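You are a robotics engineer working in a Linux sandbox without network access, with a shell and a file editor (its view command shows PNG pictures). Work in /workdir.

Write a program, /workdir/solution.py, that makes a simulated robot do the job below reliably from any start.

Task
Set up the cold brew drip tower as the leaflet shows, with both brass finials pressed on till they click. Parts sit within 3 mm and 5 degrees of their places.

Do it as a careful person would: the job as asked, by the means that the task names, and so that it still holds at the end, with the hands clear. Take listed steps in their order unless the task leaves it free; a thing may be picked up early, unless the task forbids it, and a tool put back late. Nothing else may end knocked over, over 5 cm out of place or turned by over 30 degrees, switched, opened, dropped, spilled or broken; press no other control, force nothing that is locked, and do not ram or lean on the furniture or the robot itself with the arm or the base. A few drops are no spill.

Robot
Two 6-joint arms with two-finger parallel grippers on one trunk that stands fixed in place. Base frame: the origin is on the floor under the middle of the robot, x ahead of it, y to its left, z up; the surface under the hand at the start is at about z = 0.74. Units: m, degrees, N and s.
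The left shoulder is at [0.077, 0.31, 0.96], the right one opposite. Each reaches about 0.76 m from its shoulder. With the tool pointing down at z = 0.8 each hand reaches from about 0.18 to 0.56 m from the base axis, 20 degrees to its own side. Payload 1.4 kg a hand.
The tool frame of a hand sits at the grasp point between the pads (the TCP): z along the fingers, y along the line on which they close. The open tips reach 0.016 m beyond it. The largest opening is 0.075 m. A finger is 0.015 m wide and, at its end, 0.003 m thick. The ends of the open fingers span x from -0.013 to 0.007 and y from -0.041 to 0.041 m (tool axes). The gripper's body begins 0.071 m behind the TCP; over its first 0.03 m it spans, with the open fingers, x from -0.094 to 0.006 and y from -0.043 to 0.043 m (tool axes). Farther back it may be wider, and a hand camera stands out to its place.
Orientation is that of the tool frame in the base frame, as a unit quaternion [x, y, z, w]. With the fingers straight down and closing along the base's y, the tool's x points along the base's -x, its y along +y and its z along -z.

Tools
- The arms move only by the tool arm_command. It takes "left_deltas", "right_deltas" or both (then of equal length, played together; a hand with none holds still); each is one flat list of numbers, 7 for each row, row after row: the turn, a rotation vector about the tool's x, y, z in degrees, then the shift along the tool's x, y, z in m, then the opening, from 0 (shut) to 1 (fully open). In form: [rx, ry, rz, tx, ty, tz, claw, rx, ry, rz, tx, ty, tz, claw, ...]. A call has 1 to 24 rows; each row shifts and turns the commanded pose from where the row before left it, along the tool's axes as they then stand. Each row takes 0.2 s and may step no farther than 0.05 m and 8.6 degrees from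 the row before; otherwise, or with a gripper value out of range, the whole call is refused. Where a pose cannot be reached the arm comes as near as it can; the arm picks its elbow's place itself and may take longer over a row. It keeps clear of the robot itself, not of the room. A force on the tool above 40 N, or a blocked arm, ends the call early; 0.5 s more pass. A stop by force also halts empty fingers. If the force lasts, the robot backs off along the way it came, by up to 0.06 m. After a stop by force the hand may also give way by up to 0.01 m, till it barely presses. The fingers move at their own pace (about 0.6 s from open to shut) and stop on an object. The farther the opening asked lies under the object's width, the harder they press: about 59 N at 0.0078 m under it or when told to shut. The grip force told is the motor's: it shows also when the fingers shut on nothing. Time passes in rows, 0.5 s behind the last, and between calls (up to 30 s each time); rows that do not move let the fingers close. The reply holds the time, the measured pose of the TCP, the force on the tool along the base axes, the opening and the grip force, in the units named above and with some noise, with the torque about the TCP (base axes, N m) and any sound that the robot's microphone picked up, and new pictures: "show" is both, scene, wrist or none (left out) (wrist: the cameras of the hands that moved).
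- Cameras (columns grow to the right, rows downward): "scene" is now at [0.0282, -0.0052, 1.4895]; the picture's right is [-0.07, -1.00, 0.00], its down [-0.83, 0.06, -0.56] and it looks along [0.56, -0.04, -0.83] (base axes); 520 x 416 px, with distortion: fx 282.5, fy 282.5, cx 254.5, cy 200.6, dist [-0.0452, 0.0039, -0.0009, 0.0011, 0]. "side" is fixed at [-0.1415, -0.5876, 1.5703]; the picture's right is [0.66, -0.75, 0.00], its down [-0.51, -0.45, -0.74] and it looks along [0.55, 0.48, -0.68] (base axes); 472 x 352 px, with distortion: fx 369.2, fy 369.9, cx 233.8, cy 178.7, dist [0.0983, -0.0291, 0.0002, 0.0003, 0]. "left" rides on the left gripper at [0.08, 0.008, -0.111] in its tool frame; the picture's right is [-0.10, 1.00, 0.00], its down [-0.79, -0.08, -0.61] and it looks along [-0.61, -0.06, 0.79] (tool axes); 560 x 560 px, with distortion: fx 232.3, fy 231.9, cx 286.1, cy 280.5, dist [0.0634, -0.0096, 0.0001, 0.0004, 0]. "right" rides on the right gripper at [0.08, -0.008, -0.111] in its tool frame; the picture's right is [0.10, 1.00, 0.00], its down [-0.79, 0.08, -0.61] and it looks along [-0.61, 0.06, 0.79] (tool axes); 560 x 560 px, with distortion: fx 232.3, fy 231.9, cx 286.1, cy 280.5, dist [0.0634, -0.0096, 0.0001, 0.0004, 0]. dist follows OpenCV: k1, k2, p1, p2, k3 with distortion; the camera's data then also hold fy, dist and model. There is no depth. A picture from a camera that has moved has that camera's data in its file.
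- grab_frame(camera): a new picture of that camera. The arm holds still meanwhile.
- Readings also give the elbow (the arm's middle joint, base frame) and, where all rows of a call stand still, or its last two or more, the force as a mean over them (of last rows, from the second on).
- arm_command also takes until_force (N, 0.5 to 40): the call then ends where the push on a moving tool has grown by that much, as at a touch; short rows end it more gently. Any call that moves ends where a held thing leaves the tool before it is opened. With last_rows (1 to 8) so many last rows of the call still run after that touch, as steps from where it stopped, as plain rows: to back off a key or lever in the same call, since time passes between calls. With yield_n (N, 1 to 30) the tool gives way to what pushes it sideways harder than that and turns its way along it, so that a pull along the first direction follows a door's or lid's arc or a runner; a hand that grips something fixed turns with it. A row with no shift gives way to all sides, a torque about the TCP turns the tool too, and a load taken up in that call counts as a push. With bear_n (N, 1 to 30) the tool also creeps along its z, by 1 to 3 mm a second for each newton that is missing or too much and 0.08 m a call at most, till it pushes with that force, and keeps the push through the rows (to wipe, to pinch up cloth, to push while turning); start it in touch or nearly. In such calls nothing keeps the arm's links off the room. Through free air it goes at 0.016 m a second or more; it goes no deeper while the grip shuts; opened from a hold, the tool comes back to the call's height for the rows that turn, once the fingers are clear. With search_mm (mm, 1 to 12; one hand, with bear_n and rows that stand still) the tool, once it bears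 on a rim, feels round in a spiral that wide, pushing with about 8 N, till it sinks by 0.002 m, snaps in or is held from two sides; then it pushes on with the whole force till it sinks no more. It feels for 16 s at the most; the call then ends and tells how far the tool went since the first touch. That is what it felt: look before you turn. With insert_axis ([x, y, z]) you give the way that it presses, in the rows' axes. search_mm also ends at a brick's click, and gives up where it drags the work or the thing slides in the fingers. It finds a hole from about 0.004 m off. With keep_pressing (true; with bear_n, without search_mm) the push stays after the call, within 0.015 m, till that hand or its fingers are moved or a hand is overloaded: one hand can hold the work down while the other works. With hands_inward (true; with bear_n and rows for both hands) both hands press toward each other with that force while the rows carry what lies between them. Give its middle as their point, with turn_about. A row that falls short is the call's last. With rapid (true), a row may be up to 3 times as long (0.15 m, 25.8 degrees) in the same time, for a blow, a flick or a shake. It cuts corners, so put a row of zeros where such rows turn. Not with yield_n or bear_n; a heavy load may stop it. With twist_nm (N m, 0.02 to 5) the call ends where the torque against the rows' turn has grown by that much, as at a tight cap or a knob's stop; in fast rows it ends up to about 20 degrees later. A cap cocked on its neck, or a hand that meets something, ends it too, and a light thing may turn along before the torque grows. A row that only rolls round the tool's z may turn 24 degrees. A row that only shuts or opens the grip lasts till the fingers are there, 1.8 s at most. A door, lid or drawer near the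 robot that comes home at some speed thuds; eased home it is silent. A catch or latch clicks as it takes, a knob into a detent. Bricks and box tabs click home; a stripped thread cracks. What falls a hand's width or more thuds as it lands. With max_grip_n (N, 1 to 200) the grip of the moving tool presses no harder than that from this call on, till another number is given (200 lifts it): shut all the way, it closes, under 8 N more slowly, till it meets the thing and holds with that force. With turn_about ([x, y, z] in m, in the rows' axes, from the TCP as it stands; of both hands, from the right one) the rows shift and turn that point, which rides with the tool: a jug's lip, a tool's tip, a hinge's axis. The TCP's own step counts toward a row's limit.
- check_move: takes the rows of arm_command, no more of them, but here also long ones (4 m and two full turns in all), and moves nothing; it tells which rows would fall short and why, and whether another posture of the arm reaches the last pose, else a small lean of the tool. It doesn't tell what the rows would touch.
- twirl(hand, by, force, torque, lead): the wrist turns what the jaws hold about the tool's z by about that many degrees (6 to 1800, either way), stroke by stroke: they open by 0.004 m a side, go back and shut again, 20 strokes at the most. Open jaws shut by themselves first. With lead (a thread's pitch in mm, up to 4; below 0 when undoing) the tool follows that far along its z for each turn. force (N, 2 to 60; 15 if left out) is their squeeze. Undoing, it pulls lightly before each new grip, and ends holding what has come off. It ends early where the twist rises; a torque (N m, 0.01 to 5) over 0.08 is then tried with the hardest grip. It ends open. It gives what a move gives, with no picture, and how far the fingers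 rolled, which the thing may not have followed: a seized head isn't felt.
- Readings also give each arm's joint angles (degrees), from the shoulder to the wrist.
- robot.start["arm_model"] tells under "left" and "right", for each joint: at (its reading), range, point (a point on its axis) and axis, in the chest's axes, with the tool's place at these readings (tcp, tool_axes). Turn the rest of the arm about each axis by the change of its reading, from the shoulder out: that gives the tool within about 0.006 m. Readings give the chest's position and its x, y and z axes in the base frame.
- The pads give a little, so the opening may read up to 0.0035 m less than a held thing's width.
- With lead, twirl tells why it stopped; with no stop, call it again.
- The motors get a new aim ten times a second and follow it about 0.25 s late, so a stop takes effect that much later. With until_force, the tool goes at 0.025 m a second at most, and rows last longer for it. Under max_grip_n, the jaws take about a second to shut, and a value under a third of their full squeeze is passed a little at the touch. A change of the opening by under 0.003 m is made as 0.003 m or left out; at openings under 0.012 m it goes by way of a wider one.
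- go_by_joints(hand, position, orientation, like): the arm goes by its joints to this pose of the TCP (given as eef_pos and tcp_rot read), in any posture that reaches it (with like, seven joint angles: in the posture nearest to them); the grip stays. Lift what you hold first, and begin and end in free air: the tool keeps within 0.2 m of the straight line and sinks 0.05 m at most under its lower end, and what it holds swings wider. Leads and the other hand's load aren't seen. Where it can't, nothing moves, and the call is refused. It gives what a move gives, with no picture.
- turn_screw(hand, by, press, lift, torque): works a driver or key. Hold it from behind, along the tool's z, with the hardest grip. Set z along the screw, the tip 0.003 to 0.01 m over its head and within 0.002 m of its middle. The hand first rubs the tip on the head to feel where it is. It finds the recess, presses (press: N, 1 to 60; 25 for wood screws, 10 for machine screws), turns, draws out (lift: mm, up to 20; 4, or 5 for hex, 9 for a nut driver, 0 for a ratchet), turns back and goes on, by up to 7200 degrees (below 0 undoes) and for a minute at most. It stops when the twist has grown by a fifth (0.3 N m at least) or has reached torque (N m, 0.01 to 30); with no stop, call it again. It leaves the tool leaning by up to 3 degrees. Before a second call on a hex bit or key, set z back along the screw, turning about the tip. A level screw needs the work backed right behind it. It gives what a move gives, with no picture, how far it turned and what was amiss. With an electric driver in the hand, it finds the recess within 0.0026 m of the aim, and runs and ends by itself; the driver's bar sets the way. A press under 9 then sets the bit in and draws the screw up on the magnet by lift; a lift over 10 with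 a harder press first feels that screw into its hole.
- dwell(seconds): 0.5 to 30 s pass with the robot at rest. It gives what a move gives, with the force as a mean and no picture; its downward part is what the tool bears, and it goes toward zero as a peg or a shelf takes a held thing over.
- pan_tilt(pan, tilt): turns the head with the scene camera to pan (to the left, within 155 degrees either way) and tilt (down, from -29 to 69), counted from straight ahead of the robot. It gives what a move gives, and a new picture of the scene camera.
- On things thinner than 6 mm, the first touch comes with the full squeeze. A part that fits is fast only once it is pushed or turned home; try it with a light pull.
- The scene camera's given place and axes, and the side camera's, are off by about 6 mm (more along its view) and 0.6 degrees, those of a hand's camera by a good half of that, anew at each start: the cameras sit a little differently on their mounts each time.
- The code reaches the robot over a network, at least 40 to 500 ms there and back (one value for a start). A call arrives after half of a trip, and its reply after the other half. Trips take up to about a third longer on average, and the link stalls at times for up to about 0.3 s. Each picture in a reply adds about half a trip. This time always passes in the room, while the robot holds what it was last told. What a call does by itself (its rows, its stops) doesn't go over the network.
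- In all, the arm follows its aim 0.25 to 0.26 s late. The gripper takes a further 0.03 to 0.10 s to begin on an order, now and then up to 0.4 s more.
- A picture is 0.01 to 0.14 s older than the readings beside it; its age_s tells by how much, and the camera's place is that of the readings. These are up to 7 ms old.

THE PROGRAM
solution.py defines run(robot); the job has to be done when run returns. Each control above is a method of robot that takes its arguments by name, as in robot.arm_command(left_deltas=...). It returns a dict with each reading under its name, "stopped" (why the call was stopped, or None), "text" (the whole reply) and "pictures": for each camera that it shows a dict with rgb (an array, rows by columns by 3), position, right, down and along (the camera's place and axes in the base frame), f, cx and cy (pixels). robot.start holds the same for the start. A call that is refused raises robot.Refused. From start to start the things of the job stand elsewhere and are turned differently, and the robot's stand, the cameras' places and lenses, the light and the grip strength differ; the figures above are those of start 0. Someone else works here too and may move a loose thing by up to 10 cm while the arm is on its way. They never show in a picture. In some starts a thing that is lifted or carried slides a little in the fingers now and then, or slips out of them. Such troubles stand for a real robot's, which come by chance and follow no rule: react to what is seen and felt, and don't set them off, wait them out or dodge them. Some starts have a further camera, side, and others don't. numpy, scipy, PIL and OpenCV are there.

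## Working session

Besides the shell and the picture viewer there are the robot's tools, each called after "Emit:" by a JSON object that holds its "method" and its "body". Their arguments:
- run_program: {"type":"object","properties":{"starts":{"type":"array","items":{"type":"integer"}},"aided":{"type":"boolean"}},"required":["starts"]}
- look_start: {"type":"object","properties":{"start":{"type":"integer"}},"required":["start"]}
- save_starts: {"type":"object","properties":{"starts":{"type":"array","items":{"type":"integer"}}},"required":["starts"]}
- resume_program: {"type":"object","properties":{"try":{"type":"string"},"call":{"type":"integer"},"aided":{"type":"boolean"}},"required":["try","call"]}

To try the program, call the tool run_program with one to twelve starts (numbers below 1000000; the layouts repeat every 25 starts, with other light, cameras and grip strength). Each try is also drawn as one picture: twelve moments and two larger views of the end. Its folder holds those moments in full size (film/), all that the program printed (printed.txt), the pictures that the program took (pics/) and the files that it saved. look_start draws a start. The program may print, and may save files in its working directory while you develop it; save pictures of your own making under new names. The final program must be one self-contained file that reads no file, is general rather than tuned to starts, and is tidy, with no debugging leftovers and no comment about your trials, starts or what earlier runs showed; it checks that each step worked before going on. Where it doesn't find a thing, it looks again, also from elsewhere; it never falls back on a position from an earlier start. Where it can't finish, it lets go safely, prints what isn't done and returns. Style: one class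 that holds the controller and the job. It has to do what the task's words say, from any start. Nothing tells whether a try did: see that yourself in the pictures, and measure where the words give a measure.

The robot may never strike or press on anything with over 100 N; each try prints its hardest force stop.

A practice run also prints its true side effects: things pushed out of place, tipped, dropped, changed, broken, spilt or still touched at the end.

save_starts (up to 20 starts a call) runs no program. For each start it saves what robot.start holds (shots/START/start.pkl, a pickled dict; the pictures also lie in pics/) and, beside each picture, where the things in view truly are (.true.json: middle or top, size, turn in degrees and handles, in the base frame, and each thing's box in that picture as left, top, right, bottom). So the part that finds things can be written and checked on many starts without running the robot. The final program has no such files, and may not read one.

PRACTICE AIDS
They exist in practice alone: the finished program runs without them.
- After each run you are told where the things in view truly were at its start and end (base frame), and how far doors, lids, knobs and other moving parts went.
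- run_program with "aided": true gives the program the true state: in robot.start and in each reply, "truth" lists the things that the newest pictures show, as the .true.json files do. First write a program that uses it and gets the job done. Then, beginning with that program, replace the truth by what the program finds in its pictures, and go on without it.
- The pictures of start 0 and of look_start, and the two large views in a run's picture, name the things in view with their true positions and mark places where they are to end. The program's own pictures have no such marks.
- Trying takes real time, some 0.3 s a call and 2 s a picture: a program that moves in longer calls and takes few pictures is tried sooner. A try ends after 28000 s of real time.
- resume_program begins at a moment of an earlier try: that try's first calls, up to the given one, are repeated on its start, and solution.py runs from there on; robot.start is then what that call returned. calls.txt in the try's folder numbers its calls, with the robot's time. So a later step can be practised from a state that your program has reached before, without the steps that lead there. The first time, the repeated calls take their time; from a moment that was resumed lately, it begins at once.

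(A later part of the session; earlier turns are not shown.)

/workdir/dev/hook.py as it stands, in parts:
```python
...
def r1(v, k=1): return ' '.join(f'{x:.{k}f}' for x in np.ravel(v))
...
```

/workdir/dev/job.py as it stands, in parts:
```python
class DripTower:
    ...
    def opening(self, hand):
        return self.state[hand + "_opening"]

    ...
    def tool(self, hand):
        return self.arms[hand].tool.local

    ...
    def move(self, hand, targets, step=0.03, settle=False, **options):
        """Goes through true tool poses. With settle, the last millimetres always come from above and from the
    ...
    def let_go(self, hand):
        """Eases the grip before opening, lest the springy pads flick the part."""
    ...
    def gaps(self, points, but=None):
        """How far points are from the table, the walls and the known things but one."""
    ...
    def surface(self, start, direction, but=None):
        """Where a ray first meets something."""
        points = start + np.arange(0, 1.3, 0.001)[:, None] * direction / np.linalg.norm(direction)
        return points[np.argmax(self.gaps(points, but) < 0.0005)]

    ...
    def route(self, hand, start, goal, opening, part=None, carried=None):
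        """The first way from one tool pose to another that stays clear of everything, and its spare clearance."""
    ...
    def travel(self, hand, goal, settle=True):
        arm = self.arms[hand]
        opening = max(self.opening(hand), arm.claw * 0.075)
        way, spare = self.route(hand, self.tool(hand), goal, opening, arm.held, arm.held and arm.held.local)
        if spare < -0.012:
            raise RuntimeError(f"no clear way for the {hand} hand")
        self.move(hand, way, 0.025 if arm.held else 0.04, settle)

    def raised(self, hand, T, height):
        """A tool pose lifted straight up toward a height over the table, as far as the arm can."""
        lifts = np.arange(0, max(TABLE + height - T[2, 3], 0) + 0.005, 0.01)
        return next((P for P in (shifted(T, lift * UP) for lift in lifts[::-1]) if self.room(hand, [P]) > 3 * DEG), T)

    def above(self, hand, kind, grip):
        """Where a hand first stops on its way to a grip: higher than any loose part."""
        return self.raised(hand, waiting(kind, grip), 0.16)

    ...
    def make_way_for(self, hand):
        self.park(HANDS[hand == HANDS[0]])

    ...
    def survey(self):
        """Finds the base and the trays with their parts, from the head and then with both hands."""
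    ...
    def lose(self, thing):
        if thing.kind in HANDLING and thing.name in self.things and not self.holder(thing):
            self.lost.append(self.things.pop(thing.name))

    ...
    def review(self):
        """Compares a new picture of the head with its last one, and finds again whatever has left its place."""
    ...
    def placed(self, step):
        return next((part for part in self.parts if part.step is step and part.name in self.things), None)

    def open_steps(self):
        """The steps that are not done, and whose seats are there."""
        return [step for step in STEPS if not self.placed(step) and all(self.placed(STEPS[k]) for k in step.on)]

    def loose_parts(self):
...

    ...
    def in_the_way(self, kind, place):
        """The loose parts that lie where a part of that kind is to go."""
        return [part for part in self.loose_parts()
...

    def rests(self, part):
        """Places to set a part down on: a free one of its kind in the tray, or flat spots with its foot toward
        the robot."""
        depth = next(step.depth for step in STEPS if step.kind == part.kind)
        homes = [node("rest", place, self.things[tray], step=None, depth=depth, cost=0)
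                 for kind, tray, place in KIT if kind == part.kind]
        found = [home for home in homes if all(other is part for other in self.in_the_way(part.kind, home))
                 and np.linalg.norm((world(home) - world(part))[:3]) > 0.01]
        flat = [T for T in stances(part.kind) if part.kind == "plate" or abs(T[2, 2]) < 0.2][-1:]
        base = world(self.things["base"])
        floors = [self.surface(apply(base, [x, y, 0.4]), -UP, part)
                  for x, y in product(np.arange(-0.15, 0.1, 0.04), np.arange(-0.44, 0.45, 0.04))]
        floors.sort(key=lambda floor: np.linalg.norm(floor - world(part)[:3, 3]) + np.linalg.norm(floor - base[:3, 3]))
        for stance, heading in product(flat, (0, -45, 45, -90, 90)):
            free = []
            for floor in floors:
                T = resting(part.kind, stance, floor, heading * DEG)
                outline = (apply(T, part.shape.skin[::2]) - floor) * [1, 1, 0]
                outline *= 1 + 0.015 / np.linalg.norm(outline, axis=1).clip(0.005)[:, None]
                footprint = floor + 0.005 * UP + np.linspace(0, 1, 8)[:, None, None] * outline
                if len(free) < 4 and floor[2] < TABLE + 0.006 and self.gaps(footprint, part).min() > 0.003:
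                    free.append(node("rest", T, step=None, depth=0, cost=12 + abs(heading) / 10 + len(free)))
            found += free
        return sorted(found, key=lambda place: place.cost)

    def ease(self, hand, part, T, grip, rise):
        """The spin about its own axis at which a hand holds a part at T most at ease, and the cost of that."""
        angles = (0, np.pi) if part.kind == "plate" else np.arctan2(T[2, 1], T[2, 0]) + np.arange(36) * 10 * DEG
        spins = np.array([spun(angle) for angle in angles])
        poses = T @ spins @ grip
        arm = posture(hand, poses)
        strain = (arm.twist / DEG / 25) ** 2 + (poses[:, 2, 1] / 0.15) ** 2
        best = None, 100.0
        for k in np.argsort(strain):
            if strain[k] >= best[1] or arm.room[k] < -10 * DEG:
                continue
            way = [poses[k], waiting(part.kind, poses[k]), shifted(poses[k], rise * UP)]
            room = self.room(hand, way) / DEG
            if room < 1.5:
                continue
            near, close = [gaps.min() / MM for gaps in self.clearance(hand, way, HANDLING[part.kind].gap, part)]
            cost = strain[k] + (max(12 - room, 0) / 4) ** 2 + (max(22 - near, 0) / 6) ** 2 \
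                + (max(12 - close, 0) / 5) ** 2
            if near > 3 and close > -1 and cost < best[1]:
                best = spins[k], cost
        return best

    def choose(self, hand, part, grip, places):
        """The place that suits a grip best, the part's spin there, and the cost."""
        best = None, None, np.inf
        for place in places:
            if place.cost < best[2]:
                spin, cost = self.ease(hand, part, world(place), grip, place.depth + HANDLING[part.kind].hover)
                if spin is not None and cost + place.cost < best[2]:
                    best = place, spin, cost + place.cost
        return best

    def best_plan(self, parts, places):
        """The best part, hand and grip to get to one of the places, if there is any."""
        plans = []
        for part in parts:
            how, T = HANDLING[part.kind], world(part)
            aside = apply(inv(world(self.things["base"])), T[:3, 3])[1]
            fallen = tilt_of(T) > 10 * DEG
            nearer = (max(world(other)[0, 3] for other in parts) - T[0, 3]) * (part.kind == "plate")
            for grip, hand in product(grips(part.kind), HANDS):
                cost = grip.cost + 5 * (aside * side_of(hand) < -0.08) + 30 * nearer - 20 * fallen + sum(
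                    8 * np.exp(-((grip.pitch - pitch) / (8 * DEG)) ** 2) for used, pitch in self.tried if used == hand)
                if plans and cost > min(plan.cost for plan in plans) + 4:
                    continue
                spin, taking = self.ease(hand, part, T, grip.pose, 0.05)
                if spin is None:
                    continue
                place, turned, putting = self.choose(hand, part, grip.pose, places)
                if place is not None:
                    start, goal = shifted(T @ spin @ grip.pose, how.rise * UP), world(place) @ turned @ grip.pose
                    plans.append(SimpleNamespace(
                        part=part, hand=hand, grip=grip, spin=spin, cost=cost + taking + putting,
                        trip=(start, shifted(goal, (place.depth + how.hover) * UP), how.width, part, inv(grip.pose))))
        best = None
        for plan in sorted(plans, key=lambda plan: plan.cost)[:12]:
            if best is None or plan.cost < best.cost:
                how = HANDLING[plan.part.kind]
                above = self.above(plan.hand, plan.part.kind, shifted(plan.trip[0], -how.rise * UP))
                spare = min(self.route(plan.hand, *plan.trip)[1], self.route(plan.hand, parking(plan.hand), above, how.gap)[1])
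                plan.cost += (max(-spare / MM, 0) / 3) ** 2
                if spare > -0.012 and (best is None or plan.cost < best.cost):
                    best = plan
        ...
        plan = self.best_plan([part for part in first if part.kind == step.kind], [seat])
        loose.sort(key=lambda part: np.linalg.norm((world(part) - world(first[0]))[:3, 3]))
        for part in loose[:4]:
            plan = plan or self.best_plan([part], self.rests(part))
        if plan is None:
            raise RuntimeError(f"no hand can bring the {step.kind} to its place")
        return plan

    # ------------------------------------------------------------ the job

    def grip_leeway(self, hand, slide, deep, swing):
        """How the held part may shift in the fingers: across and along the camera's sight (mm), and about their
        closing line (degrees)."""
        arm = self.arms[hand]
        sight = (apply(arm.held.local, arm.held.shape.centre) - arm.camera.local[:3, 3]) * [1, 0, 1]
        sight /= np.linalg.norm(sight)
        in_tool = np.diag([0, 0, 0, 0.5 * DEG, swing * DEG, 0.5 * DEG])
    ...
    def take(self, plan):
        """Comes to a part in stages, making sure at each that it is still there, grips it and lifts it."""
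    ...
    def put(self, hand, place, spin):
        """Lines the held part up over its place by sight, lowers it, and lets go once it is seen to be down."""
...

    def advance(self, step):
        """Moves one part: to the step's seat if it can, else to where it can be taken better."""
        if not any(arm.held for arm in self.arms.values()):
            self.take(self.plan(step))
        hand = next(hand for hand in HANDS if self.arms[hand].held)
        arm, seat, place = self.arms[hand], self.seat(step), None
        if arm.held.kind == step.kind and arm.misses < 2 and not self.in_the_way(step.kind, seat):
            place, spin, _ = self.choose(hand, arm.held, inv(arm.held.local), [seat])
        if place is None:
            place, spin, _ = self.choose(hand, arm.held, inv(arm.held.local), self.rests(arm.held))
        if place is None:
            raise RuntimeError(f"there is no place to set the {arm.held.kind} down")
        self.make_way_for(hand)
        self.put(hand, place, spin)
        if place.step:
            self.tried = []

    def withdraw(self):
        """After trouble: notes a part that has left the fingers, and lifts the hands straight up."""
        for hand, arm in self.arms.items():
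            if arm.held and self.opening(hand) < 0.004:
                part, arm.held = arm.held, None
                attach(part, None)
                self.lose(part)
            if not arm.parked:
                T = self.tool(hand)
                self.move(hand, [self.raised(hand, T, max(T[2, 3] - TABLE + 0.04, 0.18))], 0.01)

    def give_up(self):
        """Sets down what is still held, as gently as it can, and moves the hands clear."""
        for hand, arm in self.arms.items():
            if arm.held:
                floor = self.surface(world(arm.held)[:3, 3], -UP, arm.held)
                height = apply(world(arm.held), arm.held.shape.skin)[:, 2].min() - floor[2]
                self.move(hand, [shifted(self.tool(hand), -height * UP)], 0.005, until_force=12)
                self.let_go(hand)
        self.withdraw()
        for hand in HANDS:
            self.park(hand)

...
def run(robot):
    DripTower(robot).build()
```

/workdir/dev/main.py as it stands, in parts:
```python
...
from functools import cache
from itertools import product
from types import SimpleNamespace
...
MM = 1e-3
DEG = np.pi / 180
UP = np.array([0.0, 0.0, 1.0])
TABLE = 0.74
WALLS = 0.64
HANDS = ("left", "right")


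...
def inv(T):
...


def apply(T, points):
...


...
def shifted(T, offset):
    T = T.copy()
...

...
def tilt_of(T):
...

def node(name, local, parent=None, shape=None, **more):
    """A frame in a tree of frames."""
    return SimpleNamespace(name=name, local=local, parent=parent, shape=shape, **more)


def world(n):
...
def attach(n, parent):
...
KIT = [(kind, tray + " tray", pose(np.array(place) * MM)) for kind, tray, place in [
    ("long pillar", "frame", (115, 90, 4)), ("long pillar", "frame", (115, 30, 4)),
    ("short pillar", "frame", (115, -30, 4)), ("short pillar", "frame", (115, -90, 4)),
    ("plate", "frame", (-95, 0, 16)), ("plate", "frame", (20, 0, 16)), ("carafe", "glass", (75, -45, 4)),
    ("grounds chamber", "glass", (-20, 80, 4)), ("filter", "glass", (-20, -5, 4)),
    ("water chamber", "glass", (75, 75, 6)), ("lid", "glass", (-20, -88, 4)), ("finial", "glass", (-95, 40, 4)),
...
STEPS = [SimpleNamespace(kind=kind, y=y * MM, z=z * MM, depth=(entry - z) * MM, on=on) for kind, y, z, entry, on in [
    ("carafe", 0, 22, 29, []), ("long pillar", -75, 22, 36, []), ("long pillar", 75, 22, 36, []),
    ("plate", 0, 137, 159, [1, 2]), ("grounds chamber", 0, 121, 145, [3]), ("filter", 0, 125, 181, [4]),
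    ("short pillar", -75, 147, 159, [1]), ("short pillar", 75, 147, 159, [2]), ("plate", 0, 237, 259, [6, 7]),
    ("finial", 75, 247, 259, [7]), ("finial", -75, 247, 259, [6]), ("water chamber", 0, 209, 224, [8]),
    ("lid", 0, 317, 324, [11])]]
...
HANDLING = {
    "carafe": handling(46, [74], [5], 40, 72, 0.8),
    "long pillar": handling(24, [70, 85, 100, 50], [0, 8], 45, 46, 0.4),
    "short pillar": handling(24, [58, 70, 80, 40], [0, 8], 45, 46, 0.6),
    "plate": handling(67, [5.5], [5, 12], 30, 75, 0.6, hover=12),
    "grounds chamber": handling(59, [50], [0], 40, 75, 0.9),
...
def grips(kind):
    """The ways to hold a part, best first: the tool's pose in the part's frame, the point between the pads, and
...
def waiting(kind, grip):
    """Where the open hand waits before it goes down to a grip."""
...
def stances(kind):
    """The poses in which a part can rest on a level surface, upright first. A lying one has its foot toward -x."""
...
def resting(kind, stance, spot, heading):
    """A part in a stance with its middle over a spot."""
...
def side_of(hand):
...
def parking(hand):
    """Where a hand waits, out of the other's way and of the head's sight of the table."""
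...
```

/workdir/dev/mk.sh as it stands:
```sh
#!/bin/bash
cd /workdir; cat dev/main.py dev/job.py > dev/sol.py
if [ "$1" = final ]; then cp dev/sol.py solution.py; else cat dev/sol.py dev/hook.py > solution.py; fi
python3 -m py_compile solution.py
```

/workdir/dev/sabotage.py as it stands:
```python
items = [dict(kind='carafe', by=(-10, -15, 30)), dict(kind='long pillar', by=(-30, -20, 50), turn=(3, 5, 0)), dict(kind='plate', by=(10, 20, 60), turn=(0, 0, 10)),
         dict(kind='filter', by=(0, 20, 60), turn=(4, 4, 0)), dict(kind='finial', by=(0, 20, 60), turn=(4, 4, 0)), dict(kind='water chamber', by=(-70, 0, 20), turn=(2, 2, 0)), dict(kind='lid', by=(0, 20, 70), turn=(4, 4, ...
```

```bash
cd /workdir; cat dev/hook.py dev/sumry.py dev/pl.sh dev/t_plan.py dev/t_rand.py dev/lg.py
```

```text
# ---- dev logging (not part of the final program)
import pickle, time, traceback, copy, os
KINDS = {'drip tower base':'base','long pillar':'long pillar','short pillar':'short pillar','holder plate':'plate','small carafe':'carafe','grounds chamber':'grounds chamber','stem filter':'filter','water chamber':'water chamber','chamber lid':'lid','brass finial':'finial','tower glass tray':'glass tray','tower frame tray':'frame tray'}
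LOG = []
def r1(v, k=1): return ' '.join(f'{x:.{k}f}' for x in np.ravel(v))
class Spy:
    def __init__(s, robot):
        s.r = robot; s.start = robot.start; s.Refused = robot.Refused; s.n = 0; s.truth = robot.start.get('truth'); s.pic = None; s.clock = 0
    def __getattr__(s, name):
        def call(**kw):
            rep = getattr(s.r, name)(**kw); s.n += 1
            if rep.get('pictures'): s.truth = rep.get('truth'); s.pic = list(rep['pictures'].values())[0]
            s.clock = rep.get('clock', s.clock)
            LOG.append(dict(type='call', n=s.n, name=name, kw=kw, rep={k: v for k, v in rep.items()}))
            if name == 'arm_command':
                h = 'left' if 'left_deltas' in kw else 'right'
                extra = [l for l in rep['text'].split('\n') if not l.startswith(('left_', 'right_', 'clock', 'chest', 'head', 'left joints', 'right joints'))]
                opts = {k: v for k, v in kw.items() if 'deltas' not in k and k != 'insert_axis'}
                if extra or opts or rep['stopped'] or h + '_mean force' in rep:
                    print(f'  #{s.n} t{s.clock} {h} {opts} F {rep[h+"_force"]} open {rep[h+"_opening"]*1000:.1f} grip {rep[h+"_grip_force"]} stop {str(rep["stopped"])[:90]}', [e for e in extra if not e.startswith('stopped')])
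            return rep
        return call
def true_foot(t):
    return np.array(t['centre'])
def snapshot(job):
    return {k: (t.parent.name if t.parent else None, t.local.copy()) for k, t in list(job.things.items()) + [(h, a.tool) for h, a in job.arms.items()] + [(h + ' camera', a.camera) for h, a in job.arms.items()]}
def wrap(name, fn):
    orig = getattr(DripTower, name)
    setattr(DripTower, name, lambda self, *a, **k: fn(orig, self, *a, **k))
def _look(orig, self, hand, *a, **k):
    before = snapshot(self); T0 = self.tool(hand).copy(); t0 = time.process_time()
    res = orig(self, hand, *a, **k)
    spy = self.robot; part = getattr(self, '_part', None); s = ''
    if part is not None:
        s = f'{part.name} m {res.match.get(part.name,0):.2f}/{res.count.get(part.name,0)}'
        if part is self.arms[hand].held and part.name in before:
            d = part.local @ inv(before[part.name][1]); s += f' slid {r1(d[:3,3]/MM)} {r1(log6(d)[3:]/DEG)}'
        base = world(self.things['base']); T = inv(base) @ world(part)
        if abs(T[1, 3]) < 0.09 and part.name in self.things:
            s += f' at {r1(T[:3,3]/MM)} tilt {r1(T[:2,2]/DEG)}' + (f' yaw {heading_of(T)/DEG:.1f}' if part.kind == 'plate' else '')
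            tr = [t for t in spy.truth or [] if KINDS.get(t['name']) == part.kind]; tb = [t for t in spy.truth or [] if t['name'] == 'drip tower base']
            if tr and tb:
                c = apply(world(part), part.shape.centre); t = min(tr, key=lambda t: np.linalg.norm(t['centre'] - c))
                v = (np.array(t['centre']) - tb[0]['centre']) @ base[:3, :3]
                s += f' | true mid {r1(v[:2]/MM,0)} foot {(t["foot_top_z"][0]-TABLE)/MM:.0f} tilt {t["tilt"]}'
    print(f' #{spy.n} look {hand[0]} scene {res.scene:.2f} dhand {r1((self.tool(hand)[:3,3]-T0[:3,3])/MM)} {s} cpu {time.process_time()-t0:.1f}')
    LOG.append(dict(type='look', n=spy.n, hand=hand, before=before, after=snapshot(self), truth=spy.truth, opening=self.opening(hand), reading=self.reading(hand), match=res.match, count=res.count, part=part and part.name))
    return res
def _plan(orig, self, *a, **k):
    t0 = time.process_time(); p = orig(self, *a, **k); self._part = p.part
    az = lambda T: np.arctan2(-T[0, 1], T[1, 1]) / DEG
    print(f'PLAN #{self.robot.n} t{self.robot.clock} {p.part.name} {p.hand} pitch {p.grip.pitch/DEG:.0f} at {r1(p.grip.point/MM,0)} az {az(p.trip[0]):.0f}->{az(p.trip[1]):.0f} to {r1(p.trip[1][:3,3]/MM,0)} cost {p.cost:.1f} cpu {time.process_time()-t0:.1f}')
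    return p
def _review(orig, self):
    self.head.responses.clear()
    pickle.dump({k: v for k, v in self.__dict__.items() if k not in ('robot', 'state')}, open(f'state{self.robot.n}.pkl', 'wb'))
    self._base0 = np.r_[[t for t in self.robot.start['truth'] if t['name'] == 'drip tower base'][0]['centre'][:2], TABLE] if self.robot.start.get('truth') else 0
    print(f'REVIEW #{self.robot.n} lost {[p.name for p in self.lost]}')
    return orig(self)
def _gone(orig, self, now, *a):
    r = orig(self, now, *a)
    LOG.append(dict(type='head', n=self.robot.n, snap=snapshot(self), camera=now.camera.local.copy(), truth=self.robot.truth))
    if r: print(f'GONE #{self.robot.n}', [t.name for t in r])
    return r
def _admit(orig, self, part, found):
    orig(self, part, found); T = world(part); c = apply(T, part.shape.centre)
    tr = [t for t in self.robot.truth or [] if KINDS.get(t['name']) == part.kind]
    t = min(tr, key=lambda t: np.linalg.norm(t['centre'] - c)) if tr else None
    print(f'FOUND #{self.robot.n} {part.name} at {r1(c/MM,0)} tilt {tilt_of(T)/DEG:.0f} top toward {np.arctan2(T[1,2],T[0,2])/DEG:.0f} worth {found.worth:.2f} seated {part.step is not None} | true {t and (t["centre"], t["tilt"], t["yaw"])} rel', t and r1((c - world(self.things['base'])[:3, 3] - t['centre'] + self._base0) / MM, 0))
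def _put(orig, self, hand, place, spin):
    if place.step is None: print(f'REST #{self.robot.n} {r1(world(place)[:3,3]/MM,0)} tilt {tilt_of(world(place))/DEG:.0f} cost {place.cost}')
    part = self.arms[hand].held
    for item in list(SABOTAGE):
        if item['kind'] == part.kind:
            SABOTAGE.remove(item); T = self.tool(hand)
            goal = shifted(T, np.array(item['by']) * MM) @ pose(R=turn(np.array(item.get('turn', (0, 0, 0))) * DEG))
            self.move(hand, [shifted(T, max(item['by'][2], 0) * MM * UP), goal], 0.02); self.set_fingers(hand, 0.075); self.robot.dwell(seconds=1); self.set_fingers(hand, 0, max_grip_n=200)
            print(f'DROPPED #{self.robot.n}', item); raise RuntimeError('test drop')
    return orig(self, hand, place, spin)
_search = search
def search(*a):
    t0 = time.process_time(); R = _search(*a); r = max(R, key=lambda r: r.worth, default=SimpleNamespace(worth=0, mean=0)); print(f'  search {len(a[2])} candidates worth {r.worth:.2f} mean {r.mean:.2f} cpu {time.process_time()-t0:.0f}', r1(r.local[:3, 3] / MM, 0) if r.worth else ''); return R
for _n in ('look', 'plan', 'review', 'gone', 'admit', 'put'): wrap(_n, globals()['_' + _n])
SABOTAGE = []
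_run = run
def run(robot):
    spy = Spy(robot); LOG.append(dict(type='start', rep=robot.start))
    if os.path.exists('/workdir/dev/sabotage.py'):
        env = dict(start=robot.start); exec(open('/workdir/dev/sabotage.py').read(), env); SABOTAGE[:] = env['items']
    try:
        if robot.start.get('clock', 1) > 0.5:
            path, n = open('/workdir/dev/resume.txt').read().split(); spy.n = int(n)
            job = DripTower.__new__(DripTower); job.__dict__.update(pickle.load(open(f'/workdir/runs/{path}/state{n}.pkl', 'rb')))
            job.robot = spy; job.state = spy.dwell(seconds=0.5)
            for t in list(job.things.values()) + job.parts: t.shape = SHAPES[t.kind]
            for t in job.parts: t.step = t.step and STEPS[STEPS.index(t.step)]
            job.build()
        else:
            _run(spy)
        print('END')
    except Exception as e:
        print('CRASH', traceback.format_exc()[-900:])
        spy.dwell(seconds=2); spy.grab_frame(camera='scene')
    finally:
        pickle.dump(LOG, open('log.pkl', 'wb'))
        print('cpu', round(time.process_time()), 'calls', spy.n); print(' ' * 2500)
import sys; sys.path.insert(0,'/workdir/dev')
from lg import *
def events(L):
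    prev=None; out=[]
    for l in L:
        if l['type']=='look' and l['part'] in l['after'] and l['after'][l['part']][0] in HANDS:
            p=l['part']; T=l['after'][p][1]
            if prev and prev[0]==p:
                d=T@inv(prev[1]); e=log6(d)
                if np.linalg.norm(e[:3])>0.002 or np.linalg.norm(e[3:])>2*DEG: out.append(f"#{l['n']} {p} slid {e[:3]/MM} {e[3:]/DEG}")
            prev=p,T
        elif l['type']=='look': prev=None
    return out
for run in [r.split('/')[-1] for a in sys.argv[1:] for r in sorted(glob.glob(f'/workdir/runs/{a}*'))]:
    txt=[l for l in open(f'/workdir/runs/{run}/printed.txt').read().split('\n') if l.strip()]
    plans=[(i,l.split()) for i,l in enumerate(txt) if l.startswith('PLAN')]; s=''
    for (i,w),(j,_) in zip(plans,plans[1:]+[(len(txt),0)]):
        h='L' if 'left' in w else 'R'; s+=f" {w[3][:2]}{h}{w[w.index('pitch')+1]}:{sum(' look ' in l for l in txt[i:j])}"
    print(run,s,'snaps',sum('snap' in l for l in txt))
    last=''
    for l in txt:
        if l.startswith('  #') or l.startswith(' #'): last=l.split()[0]
        if l.startswith('  search') or not l.startswith((' ','PLAN','REVIEW','END','cpu')): print('    ',last if l.startswith('Tr') else '',l[:200])
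        elif 'out of reach' in l: print('    ',l[:30],l[l.index('out of reach'):][:140])
    try:
        for e in events(load(run))[:8]: print('     ',e)
    except FileNotFoundError: print('     no log')
#!/bin/bash
grep -v '^ *$' /workdir/runs/$1*/printed.txt | sed -E 's/ cpu [0-9.]+$//; s/ stop None//; s/\[\]//; s/ chamber//; s/ pillar//' | grep -v "until_force': 15} F" | cut -c1-190
import sys; sys.path.insert(0,'/workdir/dev')
from sol import *
import pickle,json,time
KINDS = {'drip tower base':'base','tower glass tray':'glass tray','tower frame tray':'frame tray'}
def make(i,seed=None):
    st=pickle.load(open(f'/workdir/shots/{i}/start.pkl','rb'))
    keep=DripTower.find_mount; DripTower.find_mount=lambda *a:0
    J=DripTower(SimpleNamespace(start=st)); DripTower.find_mount=keep
    if seed is not None:
        rng=np.random.default_rng(seed)
        for h in HANDS:
            w=rng.normal(size=error_terms(h,np.eye(4)@pose([.4,0,.9],tool_axes(0,.3))).shape[1]); w[:6]=rng.uniform(-1,1,6)*1.2; w[6:]*=0.3
            J.arms[h].lessons=[]
            for p in (0.2,0.8):
                for y in (0,0.25):
                    T=pose([0.45,y*side_of(h),0.9],tool_axes(0,p)); J.learn(h,T,error_terms(h,T)@w,spread(1,1,.2,.2)**2)
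    for t in json.load(open(f'/workdir/shots/{i}/pics/000_scene.true.json'))['things']:
        if t['name'] in KINDS:
            n=KINDS[t['name']]; J.things[n]=node(n,pose(t['centre'][:2]+[TABLE],turn(UP*(t['yaw']+90)*DEG)),None,SHAPES[n],kind=n,home=None)
    for k,(kind,tray,place) in enumerate(KIT):
        p=node(f'{kind} {k}',place,J.things[tray],SHAPES[kind],kind=kind,home=None,step=None); J.things[p.name]=p; J.parts.append(p)
    return J
if __name__=='__main__':
  for a in sys.argv[1:]:
    i,_,seed=a.partition(':'); J=make(int(i),int(seed) if seed else None); s=''; t0=time.time()
    for step in STEPS:
        try: p=J.plan(step); part=p.part; s+='!'*bool(np.linalg.norm((p.trip[1]@p.trip[4]-world(J.seat(step)))[:2,3])>0.003); s+=f' {step.kind[:2]}{p.hand[0].upper()}{p.grip.pitch/DEG:.0f}:{p.cost:.0f}'
        except RuntimeError as e: s+=f' [{step.kind} NONE]'; part=[q for q in J.parts if q.kind==step.kind and q.step is None][0]
        J.settle(part,J.seat(step))
    print(a,s,'%.0fs'%(time.time()-t0),flush=True)
import sys; sys.path.insert(0,'/workdir/dev')
from t_plan import *
mode=sys.argv[1]; a,b=map(int,sys.argv[2:4])
def case(seed):
    rng=np.random.default_rng(seed); i=int(rng.integers(25)); k=int(rng.integers(13)); J=make(i,seed)
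    for step in STEPS[:k]:
        c=[q for q in J.parts if q.kind==step.kind and q.step is None]; J.settle(c[rng.integers(len(c))],J.seat(step))
    step=STEPS[k]; c=[q for q in J.parts if q.kind==step.kind and q.step is None]; part=c[rng.integers(len(c))]
    for other in c:
        if other is not part: other.kind='x'+other.kind
    T0=world(part); base=world(J.things['base'])[:3,3]
    for _ in range(300):
        ang=rng.uniform(0,2*np.pi); spot=T0[:3,3]+rng.uniform(0.02,0.1)*spun(ang)[:3,0]
        if mode=='lie': spot=spot+rng.uniform(0,0.5)*(base-T0[:3,3])
        st=[s for s in stances(part.kind) if abs(s[2,2])<0.35] if mode=='lie' or part.kind=='water chamber' else [np.eye(4)]
        if not st: st=[np.eye(4)]
        spot[2]=TABLE+0.03
        T=resting(part.kind,st[0],spot,rng.uniform(-np.pi,np.pi) if mode=='lie' or part.kind!='plate' else heading_of(T0)+rng.normal()*0.2)
        drops=np.arange(0,-0.031,-0.0005)[:,None]*UP
        g=J.gaps(apply(T,part.shape.skin)+drops[:,None],part).min(1); j=(g<0.0002).argmax()
        T=shifted(T,drops[j]); low=apply(T,part.shape.skin)[:,2].min()-TABLE
        if g[0]>0.003 and (low<0.005 or part.kind=='plate' and low<0.017) and spot[0]>base[0]-0.2: break
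    part.parent=None; part.local=T
    for other in c:
        if other is not part: other.kind=other.kind[1:]; other.step=STEPS[0].__class__(z=0)
    return J,step,part,i
if __name__=='__main__':
  bad=0
  for seed in range(a,b):
    J,step,part,i=case(seed); T=world(part); t0=time.time()
    s=f'{seed} L{i} {part.name} {np.round(T[:3,3]*1000)} tilt {tilt_of(T)/DEG:.0f} to {np.arctan2(T[1,2],T[0,2])/DEG:.0f}:'; ok=False
    for n in range(4):
        try: p=J.plan(step)
        except RuntimeError as e: s+=' NONE'; break
        q=p.part; seat=J.seat(step); place=None
        if q.kind==step.kind: place,spin,_=J.choose(p.hand,q,p.grip.pose,[seat])
        if place is None: place,spin,_=J.choose(p.hand,q,p.grip.pose,J.rests(q))
        s+=f' {"" if q is part else q.name+" "}{p.hand[0].upper()}{p.grip.pitch/DEG:.0f}:{p.cost:.0f}>{"seat" if place.step else "rest%.0f"%place.cost}'
        out=waiting(q.kind,world(place)@spin@p.grip.pose); J.settle(q,place)
        back=J.route(p.hand,out,parking(p.hand),HANDLING[q.kind].gap)[1]
        if back<-0.002: s+=f' [back {back/MM:.0f}]'
        if place.step: ok=True; break
    bad+=not ok
    if not ok or n>0 or 'back' in s or p.cost>25: print(s,'%.0fs'%(time.time()-t0),flush=True)
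  print('bad',bad,'of',b-a)
import sys,pickle; sys.path.insert(0,'/workdir/dev')
import numpy as np, cv2
from util import sheet, up
from sol import *
np.set_printoptions(precision=1,suppress=True,linewidth=200)
import glob
def load(run):
    d=sorted(glob.glob(f'/workdir/runs/{run}*'),key=len)[0]
    return pickle.load(open(d+'/log.pkl','rb'))
def calls(L): return {l['n']:l for l in L if l['type']=='call'}
def looks(L): return {l['n']:l for l in L if l['type']=='look'}
def pic(C,n): return list(C[n]['rep']['pictures'].values())[0]
def show(run,ns,name='a.png',cols=3,crop=None,zoom=1):
    C=calls(load(run)); ims=[up(pic(C,n)['rgb']) for n in ns]
    if crop: ims=[i[crop[1]:crop[3],crop[0]:crop[2]] for i in ims]
    if zoom!=1: ims=[cv2.resize(np.ascontiguousarray(i),None,fx=zoom,fy=zoom,interpolation=cv2.INTER_CUBIC) for i in ims]
    sheet(ims,name,cols,ns)
def rd(rep,h): return pose(rep[h+'_eef_pos'],Rotation.from_quat(rep[h+'_tcp_rot']).as_matrix())
def trace(run,a,b):
    C=calls(load(run)); prev={}
    for n in sorted(C):
        c=C[n]; r=c['rep']
        if c['name']!='arm_command': continue
        h='left' if 'left_deltas' in c['kw'] else 'right'; T=rd(r,h)
        if a<=n<=b and h in prev:
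            P=prev[h]; G=P.copy()
            for row in np.reshape(c['kw'][h+'_deltas'],(-1,7)): G=G@exp6(np.r_[row[3:6],row[:3]*DEG])
            print(n,h[0],{k:v for k,v in c['kw'].items() if 'delt' not in k and k!='insert_axis'},'cmd',(G[:3,3]-P[:3,3])/MM,'got',(T[:3,3]-P[:3,3])/MM,'rot',log6(inv(G)@T)[3:]/DEG,'F',r[h+'_force'],'j',r[h+'_joint angles'])
        prev[h]=T
def kind_of(name): return name if name in SHAPES else name.rsplit(' ',1)[0]
def scene(snap):
    N={k:node(k,T.copy(),None,SHAPES.get(kind_of(k))) for k,(p,T) in snap.items()}
    for k,(p,T) in snap.items(): N[k].parent=N[p] if p else None
    return N
def view_of(L,n,which='after'):
    l=looks(L)[n]; N=scene(l[which]); v=make_view(pic(calls(L),n),N[l['hand']+' camera']); mask_own_gripper(v,l['opening'])
    return v,N,[t for t in N.values() if t.shape is not None],l
def draw(v,things,zoom=2,crop=None):
    im=cv2.resize(v.image.astype(np.uint8),None,fx=zoom,fy=zoom,interpolation=cv2.INTER_CUBIC)
    for s in edge_samples(v,things,things,4.0):
        for u in s.uv: cv2.circle(im,tuple(np.round((u+.5)*zoom-.5).astype(int)),1,(0,255,0),-1)
    im=up(im[::1]) if im.shape[0]==560 else (im[::-1,::-1] if v.size[0]==560 else im)
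    return im[crop[1]*zoom:crop[3]*zoom,crop[0]*zoom:crop[2]*zoom] if crop else im
def overlay(run,ns,name='a.png',cols=2,zoom=2,crop=None,which='after'):
    L=load(run); sheet([draw(*view_of(L,n,which)[::2],zoom,crop) for n in ns],name,cols,ns)
def score(cases,shape,scale=0.6):
    tot=cnt=0
    for v,N,things,name in cases:
        p=N[name]; probe=node('probe',np.eye(4),p,shape)
        for s in edge_samples(v,[probe],[t for t in things if t is not p],1.5):
            find_edges(s,3); edge_equations(s,[],scale); tot+=s.match.sum(); cnt+=len(s.match)
    return tot/max(cnt,1)
def heads(L):
    C=calls(L); out={}
    for l in L:
        if l['type']=='head': out[l['n']]=(make_view(pic(C,l['n']),node('head',l['camera'])),l)
    return out
```

```bash
cd /workdir; rm -f dev/sabotage.py.bak; mv dev/sabotage.py dev/sabotage_019.txt; cp dev/job.py dev/job_019.py; cp dev/main.py dev/main_019.py
python3 - <<'EOF'
s=open('dev/job.py').read()
a=s.index('    def rests(self, part):'); b=s.index('    def ease(self')
s=s[:a]+'''    def rests(self, part):
        """Places to set a part down on: a free one of its kind in the tray, or flat spots away from the other
        parts. There a part that was found lying is laid with its foot toward the robot."""
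        depth = next(step.depth for step in STEPS if step.kind == part.kind)
        homes = [node("rest", place, self.things[tray], step=None, depth=depth, cost=0)
                 for kind, tray, place in KIT if kind == part.kind]
        found = [home for home in homes if all(other is part for other in self.in_the_way(part.kind, home))
                 and np.linalg.norm((world(home) - part.reviewed)[:3]) > 0.01]
        base = world(self.things["base"])
        others = np.array([world(other)[:3, 3] for other in self.loose_parts() if other is not part] + [base[:3, 3]])
        floors = [self.surface(apply(base, [x, y, 0.4]), -UP, part)
                  for x, y in product(np.arange(-0.15, 0.1, 0.04), np.arange(-0.44, 0.45, 0.04))]
        floors = [floor for floor in floors if floor[2] < TABLE + 0.006]
        floors.sort(key=lambda floor: np.linalg.norm(floor - part.reviewed[:3, 3]) + np.linalg.norm(floor - base[:3, 3])
                    - 4 * min(np.linalg.norm(others - floor, axis=1).min(), 0.13))
        upright, *lying = stances(part.kind)
        ways_down = [(upright, 0)] * (part.kind != "water chamber")
        if tilt_of(part.reviewed) > 10 * DEG:
            ways_down += product([T for T in lying if abs(T[2, 2]) < 0.2][-1:], (0, -45, 45, -90, 90))
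        for stance, heading in ways_down:
            T = resting(part.kind, stance, np.zeros(3), heading * DEG)
            outline = apply(T, part.shape.skin[::2]) * [1, 1, 0]
            outline *= 1 + 0.015 / np.linalg.norm(outline, axis=1).clip(0.005)[:, None]
            footprint = 0.005 * UP + np.linspace(0, 1, 8)[:, None, None] * outline
            free = islice((floor for floor in floors if self.gaps(floor + footprint, part).min() > 0.003), 4)
            found += [node("rest", shifted(T, floor), step=None, depth=0, cost=12 + abs(heading) / 10 + k)
                      for k, floor in enumerate(free)]
        return sorted(found, key=lambda place: place.cost)

'''+s[b:]
a=s.index('    def choose(self'); b=s.index('    # ------------------------------------------------------------ the job')
s=s[:a]+'''    def choose(self, hand, part, grip, places):
        """The place that suits a grip best, with the part's spin there and the cost."""
        best = None
        for place in places:
            if best is None or place.cost < best.cost:
                spin, cost = self.ease(hand, part, world(place), grip, place.depth + HANDLING[part.kind].hover)
                if spin is not None and (best is None or cost + place.cost < best.cost):
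                    best = SimpleNamespace(place=place, spin=spin, cost=cost + place.cost)
        return best

    def passage(self, hand, part, grip, start, goal):
        """The spare clearance on the way with a part from start to a chosen place, and on the way back."""
        how, there = HANDLING[part.kind], world(goal.place) @ goal.spin @ grip
        over = shifted(there, (goal.place.depth + how.hover) * UP)
        return min(self.route(hand, start, over, how.width, part, inv(grip))[1],
                   self.route(hand, waiting(part.kind, there), parking(hand), how.gap, part)[1])

    def best_plan(self, parts, places):
        """The best part, hand and grip to get to one of the places, if there is any."""
        plans = []
        for part in parts:
            T = world(part)
            aside = apply(inv(world(self.things["base"])), T[:3, 3])[1]
            nearer = (max(world(other)[0, 3] for other in parts) - T[0, 3]) * (part.kind == "plate")
            for grip, hand in product(grips(part.kind), HANDS):
                cost = grip.cost + 5 * (aside * side_of(hand) < -0.08) + 30 * nearer + sum(
                    8 * np.exp(-((grip.pitch - pitch) / (8 * DEG)) ** 2) for used, pitch in self.tried if used == hand)
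                if len(plans) >= 12 and cost > min(plan.cost for plan in plans):
                    continue
                spin, taking = self.ease(hand, part, T, grip.pose, 0.05)
                goal = spin is not None and self.choose(hand, part, grip.pose, places)
                if goal:
                    plans.append(SimpleNamespace(part=part, hand=hand, grip=grip, spin=spin, goal=goal,
                                                 cost=cost + taking + goal.cost))
        best = None
        for plan in sorted(plans, key=lambda plan: plan.cost)[:16]:
            if best is None or plan.cost < best.cost:
                hand, part, how = plan.hand, plan.part, HANDLING[plan.part.kind]
                grip = world(part) @ plan.spin @ plan.grip.pose
                spare = min(self.route(hand, parking(hand), self.above(hand, part.kind, grip), how.gap)[1],
                            self.passage(hand, part, plan.grip.pose, shifted(grip, how.rise * UP), plan.goal))
                plan.cost += (max(-spare / MM, 0) / 3) ** 2
                if spare > TIGHTEST and (best is None or plan.cost < best.cost):
                    best = plan
        return best

    def plan(self, step):
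        """What to take next for a step: a part for it, or else one that has to be laid better or moved away."""
        seat, loose = self.seat(step), self.loose_parts()
        wanted = self.in_the_way(step.kind, seat) or [part for part in loose if part.kind == step.kind]
        if not wanted:
            raise RuntimeError(f"there is no {step.kind}")

        def for_wanted():
            plan = self.best_plan([part for part in wanted if part.kind == step.kind], [seat])
            for part in wanted:
                plan = plan or self.best_plan([part], self.rests(part))
            return plan

        plan = for_wanted()
        loose.sort(key=lambda other: min(np.linalg.norm((world(other) - world(part))[:3, 3]) for part in wanted))
        neighbours = [part for part in loose if part not in wanted][:4]
        for others in [[other] for other in neighbours] + [neighbours]:
            if plan is None:
                known = self.things
                self.things = {name: thing for name, thing in known.items() if thing not in others}
                helps = for_wanted()
                self.things = known
                for other in others if helps else ():
                    plan = plan or self.best_plan([other], self.rests(other))
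        if plan is None:
            raise RuntimeError(f"no hand can bring the {step.kind} to its place")
        return plan

'''+s[b:]
a=s.index('    def advance(self'); b=s.index('    def withdraw(self')
s=s[:a]+'''    def destination(self, hand, step):
        """Where the held part can go: to the step's seat, or else to a rest from which it can be taken better."""
        arm, seat = self.arms[hand], self.seat(step)
        part, grip = arm.held, inv(arm.held.local)
        seated = part.kind == step.kind and arm.misses < 2 and not self.in_the_way(step.kind, seat)
        for places in [[seat]] * seated + [None]:
            places = places or self.rests(part)
            while goal := self.choose(hand, part, grip, places):
                if self.passage(hand, part, grip, self.tool(hand), goal) > TIGHTEST:
                    return goal
                places = [place for place in places if place is not goal.place]
        raise RuntimeError(f"there is no place to set the {part.kind} down")

    def advance(self, step):
        """Moves one part, to the step's seat if it can."""
        if not any(arm.held for arm in self.arms.values()):
            self.take(self.plan(step))
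        hand = next(hand for hand in HANDS if self.arms[hand].held)
        goal = self.destination(hand, step)
        self.make_way_for(hand)
        self.put(hand, goal.place, goal.spin)
        if goal.place.step:
            self.tried = []

'''+s[b:]
s=s.replace("        if spare < -0.012:\n","        if spare < TIGHTEST:\n")
open('dev/job.py','w').write(s)
m=open('dev/main.py').read()
m=m.replace("from itertools import product","from itertools import islice, product").replace('WALLS = 0.64\n','WALLS = 0.64\nTIGHTEST = -0.012\n')
m=m.replace('''def node(name, local, parent=None, shape=None, **more):''','''def node(name, local, parent=None, shape=None, **more):''')
open('dev/main.py','w').write(m)
EOF
grep -n "in others\|not in wanted\|lost.remove\|in missing" dev/job.py
```

```text
326:        for thing in missing:
449:        self.lost.remove(part)
593:        neighbours = [part for part in loose if part not in wanted][:4]
597:                self.things = {name: thing for name, thing in known.items() if thing not in others}
600:                for other in others if helps else ():
```

```bash
cd /workdir; python3 - <<'EOF'
s=open('dev/job.py').read()
s=s.replace("np.linalg.norm((world(home) - part.reviewed)[:3]) > 0.01]","np.linalg.norm((world(home) - part.reviewed)[:3, 2:]) > 0.01]")
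open('dev/job.py','w').write(s)
h=open('dev/hook.py').read()
h=h.replace("az {az(p.trip[0]):.0f}->{az(p.trip[1]):.0f} to {r1(p.trip[1][:3,3]/MM,0)}","az {az(world(p.part)@p.spin@p.grip.pose):.0f}->{az(world(p.goal.place)@p.goal.spin@p.grip.pose):.0f} to {p.goal.place.name}")
open('dev/hook.py','w').write(h)
t=open('dev/t_plan.py').read()
t=t.replace("s+='!'*bool(np.linalg.norm((p.trip[1]@p.trip[4]-world(J.seat(step)))[:2,3])>0.003);","s+='!'*(p.goal.place.step is None);")
t=t.replace("J.things[p.name]=p; J.parts.append(p)","J.things[p.name]=p; J.parts.append(p); p.reviewed=world(p)")
open('dev/t_plan.py','w').write(t)
t=open('dev/t_rand.py').read()
a=t.index("        q=p.part; seat"); b=t.index("        s+=f' {\"\" if q is part")
t=t[:a]+"        q=p.part; place,spin=p.goal.place,p.goal.spin\n"+t[b:]
t=t.replace("    for n in range(4):\n","    for n in range(4):\n        for q in J.parts: q.reviewed=world(q)\n")
open('dev/t_rand.py','w').write(t)
EOF
dev/mk.sh; (timeout 560 python3 dev/t_plan.py $(seq 0 24) > /tmp/tp.txt 2>&1 &) ; timeout 560 python3 dev/t_rand.py lie 0 25; cat /tmp/tp.txt
```

```text
0 L21 plate 5 [590. 119. 756.] tilt 0 to 0: L35:17>seat [back -5] 2s
1 L11 short pillar 2 [489. 174. 756.] tilt 90 to -107: L100:43>seat 14s
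3 L20 long pillar 0 [527. 151. 756.] tilt 90 to 89: L60:27>seat 24s
6 L11 short pillar 3 [659.  35. 754.] tilt 90 to 165: L-50:57>seat 20s
8 L17 grounds chamber 7 [ 489. -307.  768.] tilt 81 to 33: R120:35>rest13 R90:17>seat 4s
11 L3 long pillar 1 [514. 165. 756.] tilt 90 to 90: short pillar 2 L45:12>rest12 L-100:66>rest16 R100:33>rest12 R65:16>seat 103s
12 L15 plate 5 [502.  75. 756.] tilt 0 to 0: L38:21>seat [back -3] 2s
13 L22 water chamber 9 [589. -60. 774.] tilt 90 to -77: R90:45>seat 14s
14 L3 finial 11 [ 442. -318.  755.] tilt 90 to 94: R85:32>seat 4s
15 L23 finial 11 [ 422. -230.  755.] tilt 90 to 79: R110:41>rest12 R90:19>seat 21s
16 L13 short pillar 2 [623. 117. 754.] tilt 90 to 165: NONE 268s
18 L22 filter 8 [ 442. -254.  765.] tilt 100 to -136: R65:50>seat 4s
19 L14 filter 8 [ 475. -261.  765.] tilt 100 to 79: R120:47>rest12 R120:40>rest12 R120:40>rest12 R120:40>rest12 24s
21 L7 finial 11 [ 417. -275.  755.] tilt 90 to 163: R-40:55>seat 5s
22 L19 grounds chamber 7 [ 502. -281.  768.] tilt 81 to 20: R120:51>rest13 R90:25>seat 3s
23 L0 finial 11 [ 319. -139.  751.] tilt 90 to 45: R100:40>seat 3s
24 L9 grounds chamber 7 [ 358. -293.  768.] tilt 81 to 25: R100:41>rest13 R85:18>seat 5s
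bad 2 of 25
0  caR40:0 loL45:1 loL50:0 plL28:4 grR40:0 fiR40:2 shL45:0 shL45:0 plL28:4 fiR40:7 fiR35:8 waR50:0 liR40:0 13s
1  caR40:0 loL45:1 loL50:0 plL30:7 grR40:0 fiR40:2 shL50:1 shL45:0 plR25:15 fiR45:6 fiR45:6 waR50:0 liR40:0 19s
2  caR40:0 loL45:1 loL50:0 plL28:3 grR40:0 fiR45:2 shL45:0 shL45:0 plL32:4 fiL45:11 fiR45:6 waR55:0 liR55:7 19s
3  caR40:0 loL45:1 loL50:0 plL28:5 grR40:0 fiR40:2 shL50:0 shL45:0 plL35:9 fiR45:6 fiR40:6 waR50:0 liR40:0 17s
4  caR40:0 loL45:1 loL50:0 plL28:3 grR40:0 fiR45:2 shL45:0 shL45:0 plL28:3 fiL45:11 fiR45:6 waR55:1 liR55:9 17s
5  caR40:0 loL45:1 loL50:0 plL28:4 grR40:0 fiR40:2 shL45:0 shL45:0 plL28:4 fiR40:7 fiR40:7 waR50:0 liR45:1 16s
6  caR40:0 loL45:1 loL50:0 plL30:3 grR40:0 fiR45:2 shL45:0 shL45:0 plL28:3 fiL45:11 fiR45:6 waR55:0 liR55:7 18s
7  caR40:0 loL45:1 loL50:0 plL28:4 grR40:0 fiR40:2 shL45:0 shL45:0 plL35:4 fiR45:6 fiR45:6 waR50:0 liR50:1 17s
8  caR40:0 loL50:1 loL50:0 plL30:3 grR40:0 fiR40:2 shL45:0 shL45:0 plL28:3 fiL45:11 fiR45:6 waR55:0 liR55:7 18s
9  caR40:0 loL45:1 loL50:0 plL28:6 grR40:0 fiR40:2 shL50:0 shL45:0 plL38:13 fiR45:6 fiR45:6 waR50:0 liR40:0 15s
10  caR40:0 loL45:1 loL50:0 plL28:5 grR40:0 fiR40:2 shL45:0 shL45:0 plL28:5 fiR35:7 fiR35:8 waR50:0 liR40:0 18s
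11  caR40:0 loL45:1 loL50:0 plL28:6 grR40:0 fiR40:2 shL45:0 shL45:0 plR18:15 fiR30:10 fiR25:11 waR50:0 liR40:0 22s
12  caR40:0 loL45:1 loL50:0 plL28:4 grR40:0 fiR40:2 shL45:0 shL45:0 plL35:4 fiR45:6 fiR45:6 waR50:0 liR45:1 32s
13  caR40:0 loL45:1 loL50:0 plL28:4 grR40:0 fiR45:2 shL45:0 shL45:0 plL35:5 fiR50:11 fiR45:6 waR55:0 liR55:7 28s
14  caR40:0 loL45:1 loL50:0 plL28:4 grR45:1 fiR40:2 shL45:0 shL45:0 plL35:5 fiR45:6 fiR45:6 waR50:0 liR50:1 33s
15  caR40:0 loL55:2 loL50:0 plR35:12 grR40:0 fiR40:2 shL60:4 shL45:0 plR25:12 fiR45:6 fiR45:6 waR50:0 liR40:0 39s
16  caR40:0 loL45:0 loL50:0 plL25:7 grR40:0 fiR40:2 shL50:0 shL45:0 plR15:15 fiR40:8 fiR35:11 waR50:0 liR40:0 31s
17  caR40:0 loL45:1 loL50:0 plL30:4 grR40:0 fiR40:2 shL50:0 shL45:0 plR25:14 fiR45:6 fiR45:6 waR50:0 liR45:1 36s
18  caR40:0 loL50:1 loL50:0 plL35:6 grR40:0 fiR40:2 shL55:1 shL45:0 plR25:13 fiR45:6 fiR40:7 waR50:0 liR40:0 38s
19  caR40:0 loL45:1 loL50:0 plL28:3 grR40:0 fiR40:2 shL45:0 shL45:0 plL32:4 fiR45:6 fiR45:6 waR50:0 liR45:1 24s
20  caR40:0 loL45:1 loL50:0 plL28:6 grR40:0 fiR40:2 shL50:0 shL45:0 plL35:11 fiR40:6 fiR35:7 waR50:0 liR40:0 20s
21  caR40:0 loL45:1 loL50:0 plL28:4 grR40:0 fiR40:2 shL45:0 shL45:0 plL35:5 fiR45:6 fiR45:6 waR50:0 liR45:1 16s
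22  caR40:0 loL45:1 loL50:0 plL28:4 grR40:0 fiR40:2 shL45:0 shL45:0 plL30:4 fiR45:6 fiR45:6 waR50:0 liR45:1 13s
23  caR40:0 loL45:1 loL50:0 plL28:5 grR40:0 fiR40:2 shL45:0 shL45:0 plL28:5 fiR40:7 fiR40:7 waR50:0 liR40:0 14s
```

```bash
cd /workdir; python3 - <<'EOF'
s=open('dev/job.py').read()
a=s.index('    def give_up(self'); b=s.index('def run(robot)')
s=s[:a]+'''    def set_down(self, hand):
        """Lowers what a hand still holds onto whatever is below it."""
        part = self.arms[hand].held
        if part:
            floor = self.surface(world(part)[:3, 3], -UP, part)
            height = apply(world(part), part.shape.skin)[:, 2].min() - floor[2]
            self.move(hand, [shifted(self.tool(hand), -height * UP)], 0.005, until_force=12)
            self.let_go(hand)

    def give_up(self):
        """Says what is not done, lets go and moves the hands clear, as far as each of that can be done."""
        print("Not done:", ", ".join(step.kind for step in STEPS if not self.placed(step)))
        for action, hand in product((self.set_down, self.withdraw, self.park), HANDS):
            try:
                action(hand)
            except Exception as trouble:
                print("Trouble:", trouble)

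    def build(self):
        """Works through the steps; the head looks the table over before each of them and after the last."""
        troubles = 0
        for _ in range(4 * len(STEPS)):
            try:
                for hand in HANDS if troubles else ():
                    self.withdraw(hand)
                if not self.things:
                    self.survey()
                self.review()
                if not self.open_steps():
                    return
                self.advance(self.open_steps()[0])
                troubles = 0
            except Exception as trouble:
                print("Trouble:", trouble)
                troubles += 1
                if troubles > 5:
                    break
        self.give_up()


'''+s[b:]
a=s.index('    def withdraw(self'); b=s.index('    def set_down(self')
s=s[:a]+'''    def withdraw(self, hand):
        """After trouble: notes a part that has left the fingers, and lifts the hand straight up."""
        arm, T = self.arms[hand], self.tool(hand)
        if arm.held and self.opening(hand) < 0.004:
            part, arm.held = arm.held, None
            attach(part, None)
            self.lose(part)
        if not arm.parked:
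            self.move(hand, [self.raised(hand, T, max(T[2, 3] - TABLE + 0.04, 0.18))], 0.01)

'''+s[b:]
open('dev/job.py','w').write(s)
h=open('dev/hook.py').read()
h=h.replace("LOG = []\n","""LOG = []
_print = print
def print(*a, **k):
    _print(*a, **k)
    if a and a[0] == 'Trouble:' and type(a[1]) is not RuntimeError: _print('BUG', traceback.format_exc()[-700:])
""",1)
open('dev/hook.py','w').write(h)
EOF
dev/mk.sh; ls dev/sabotage.py
```

```text
ls: cannot access 'dev/sabotage.py': No such file or directory
```

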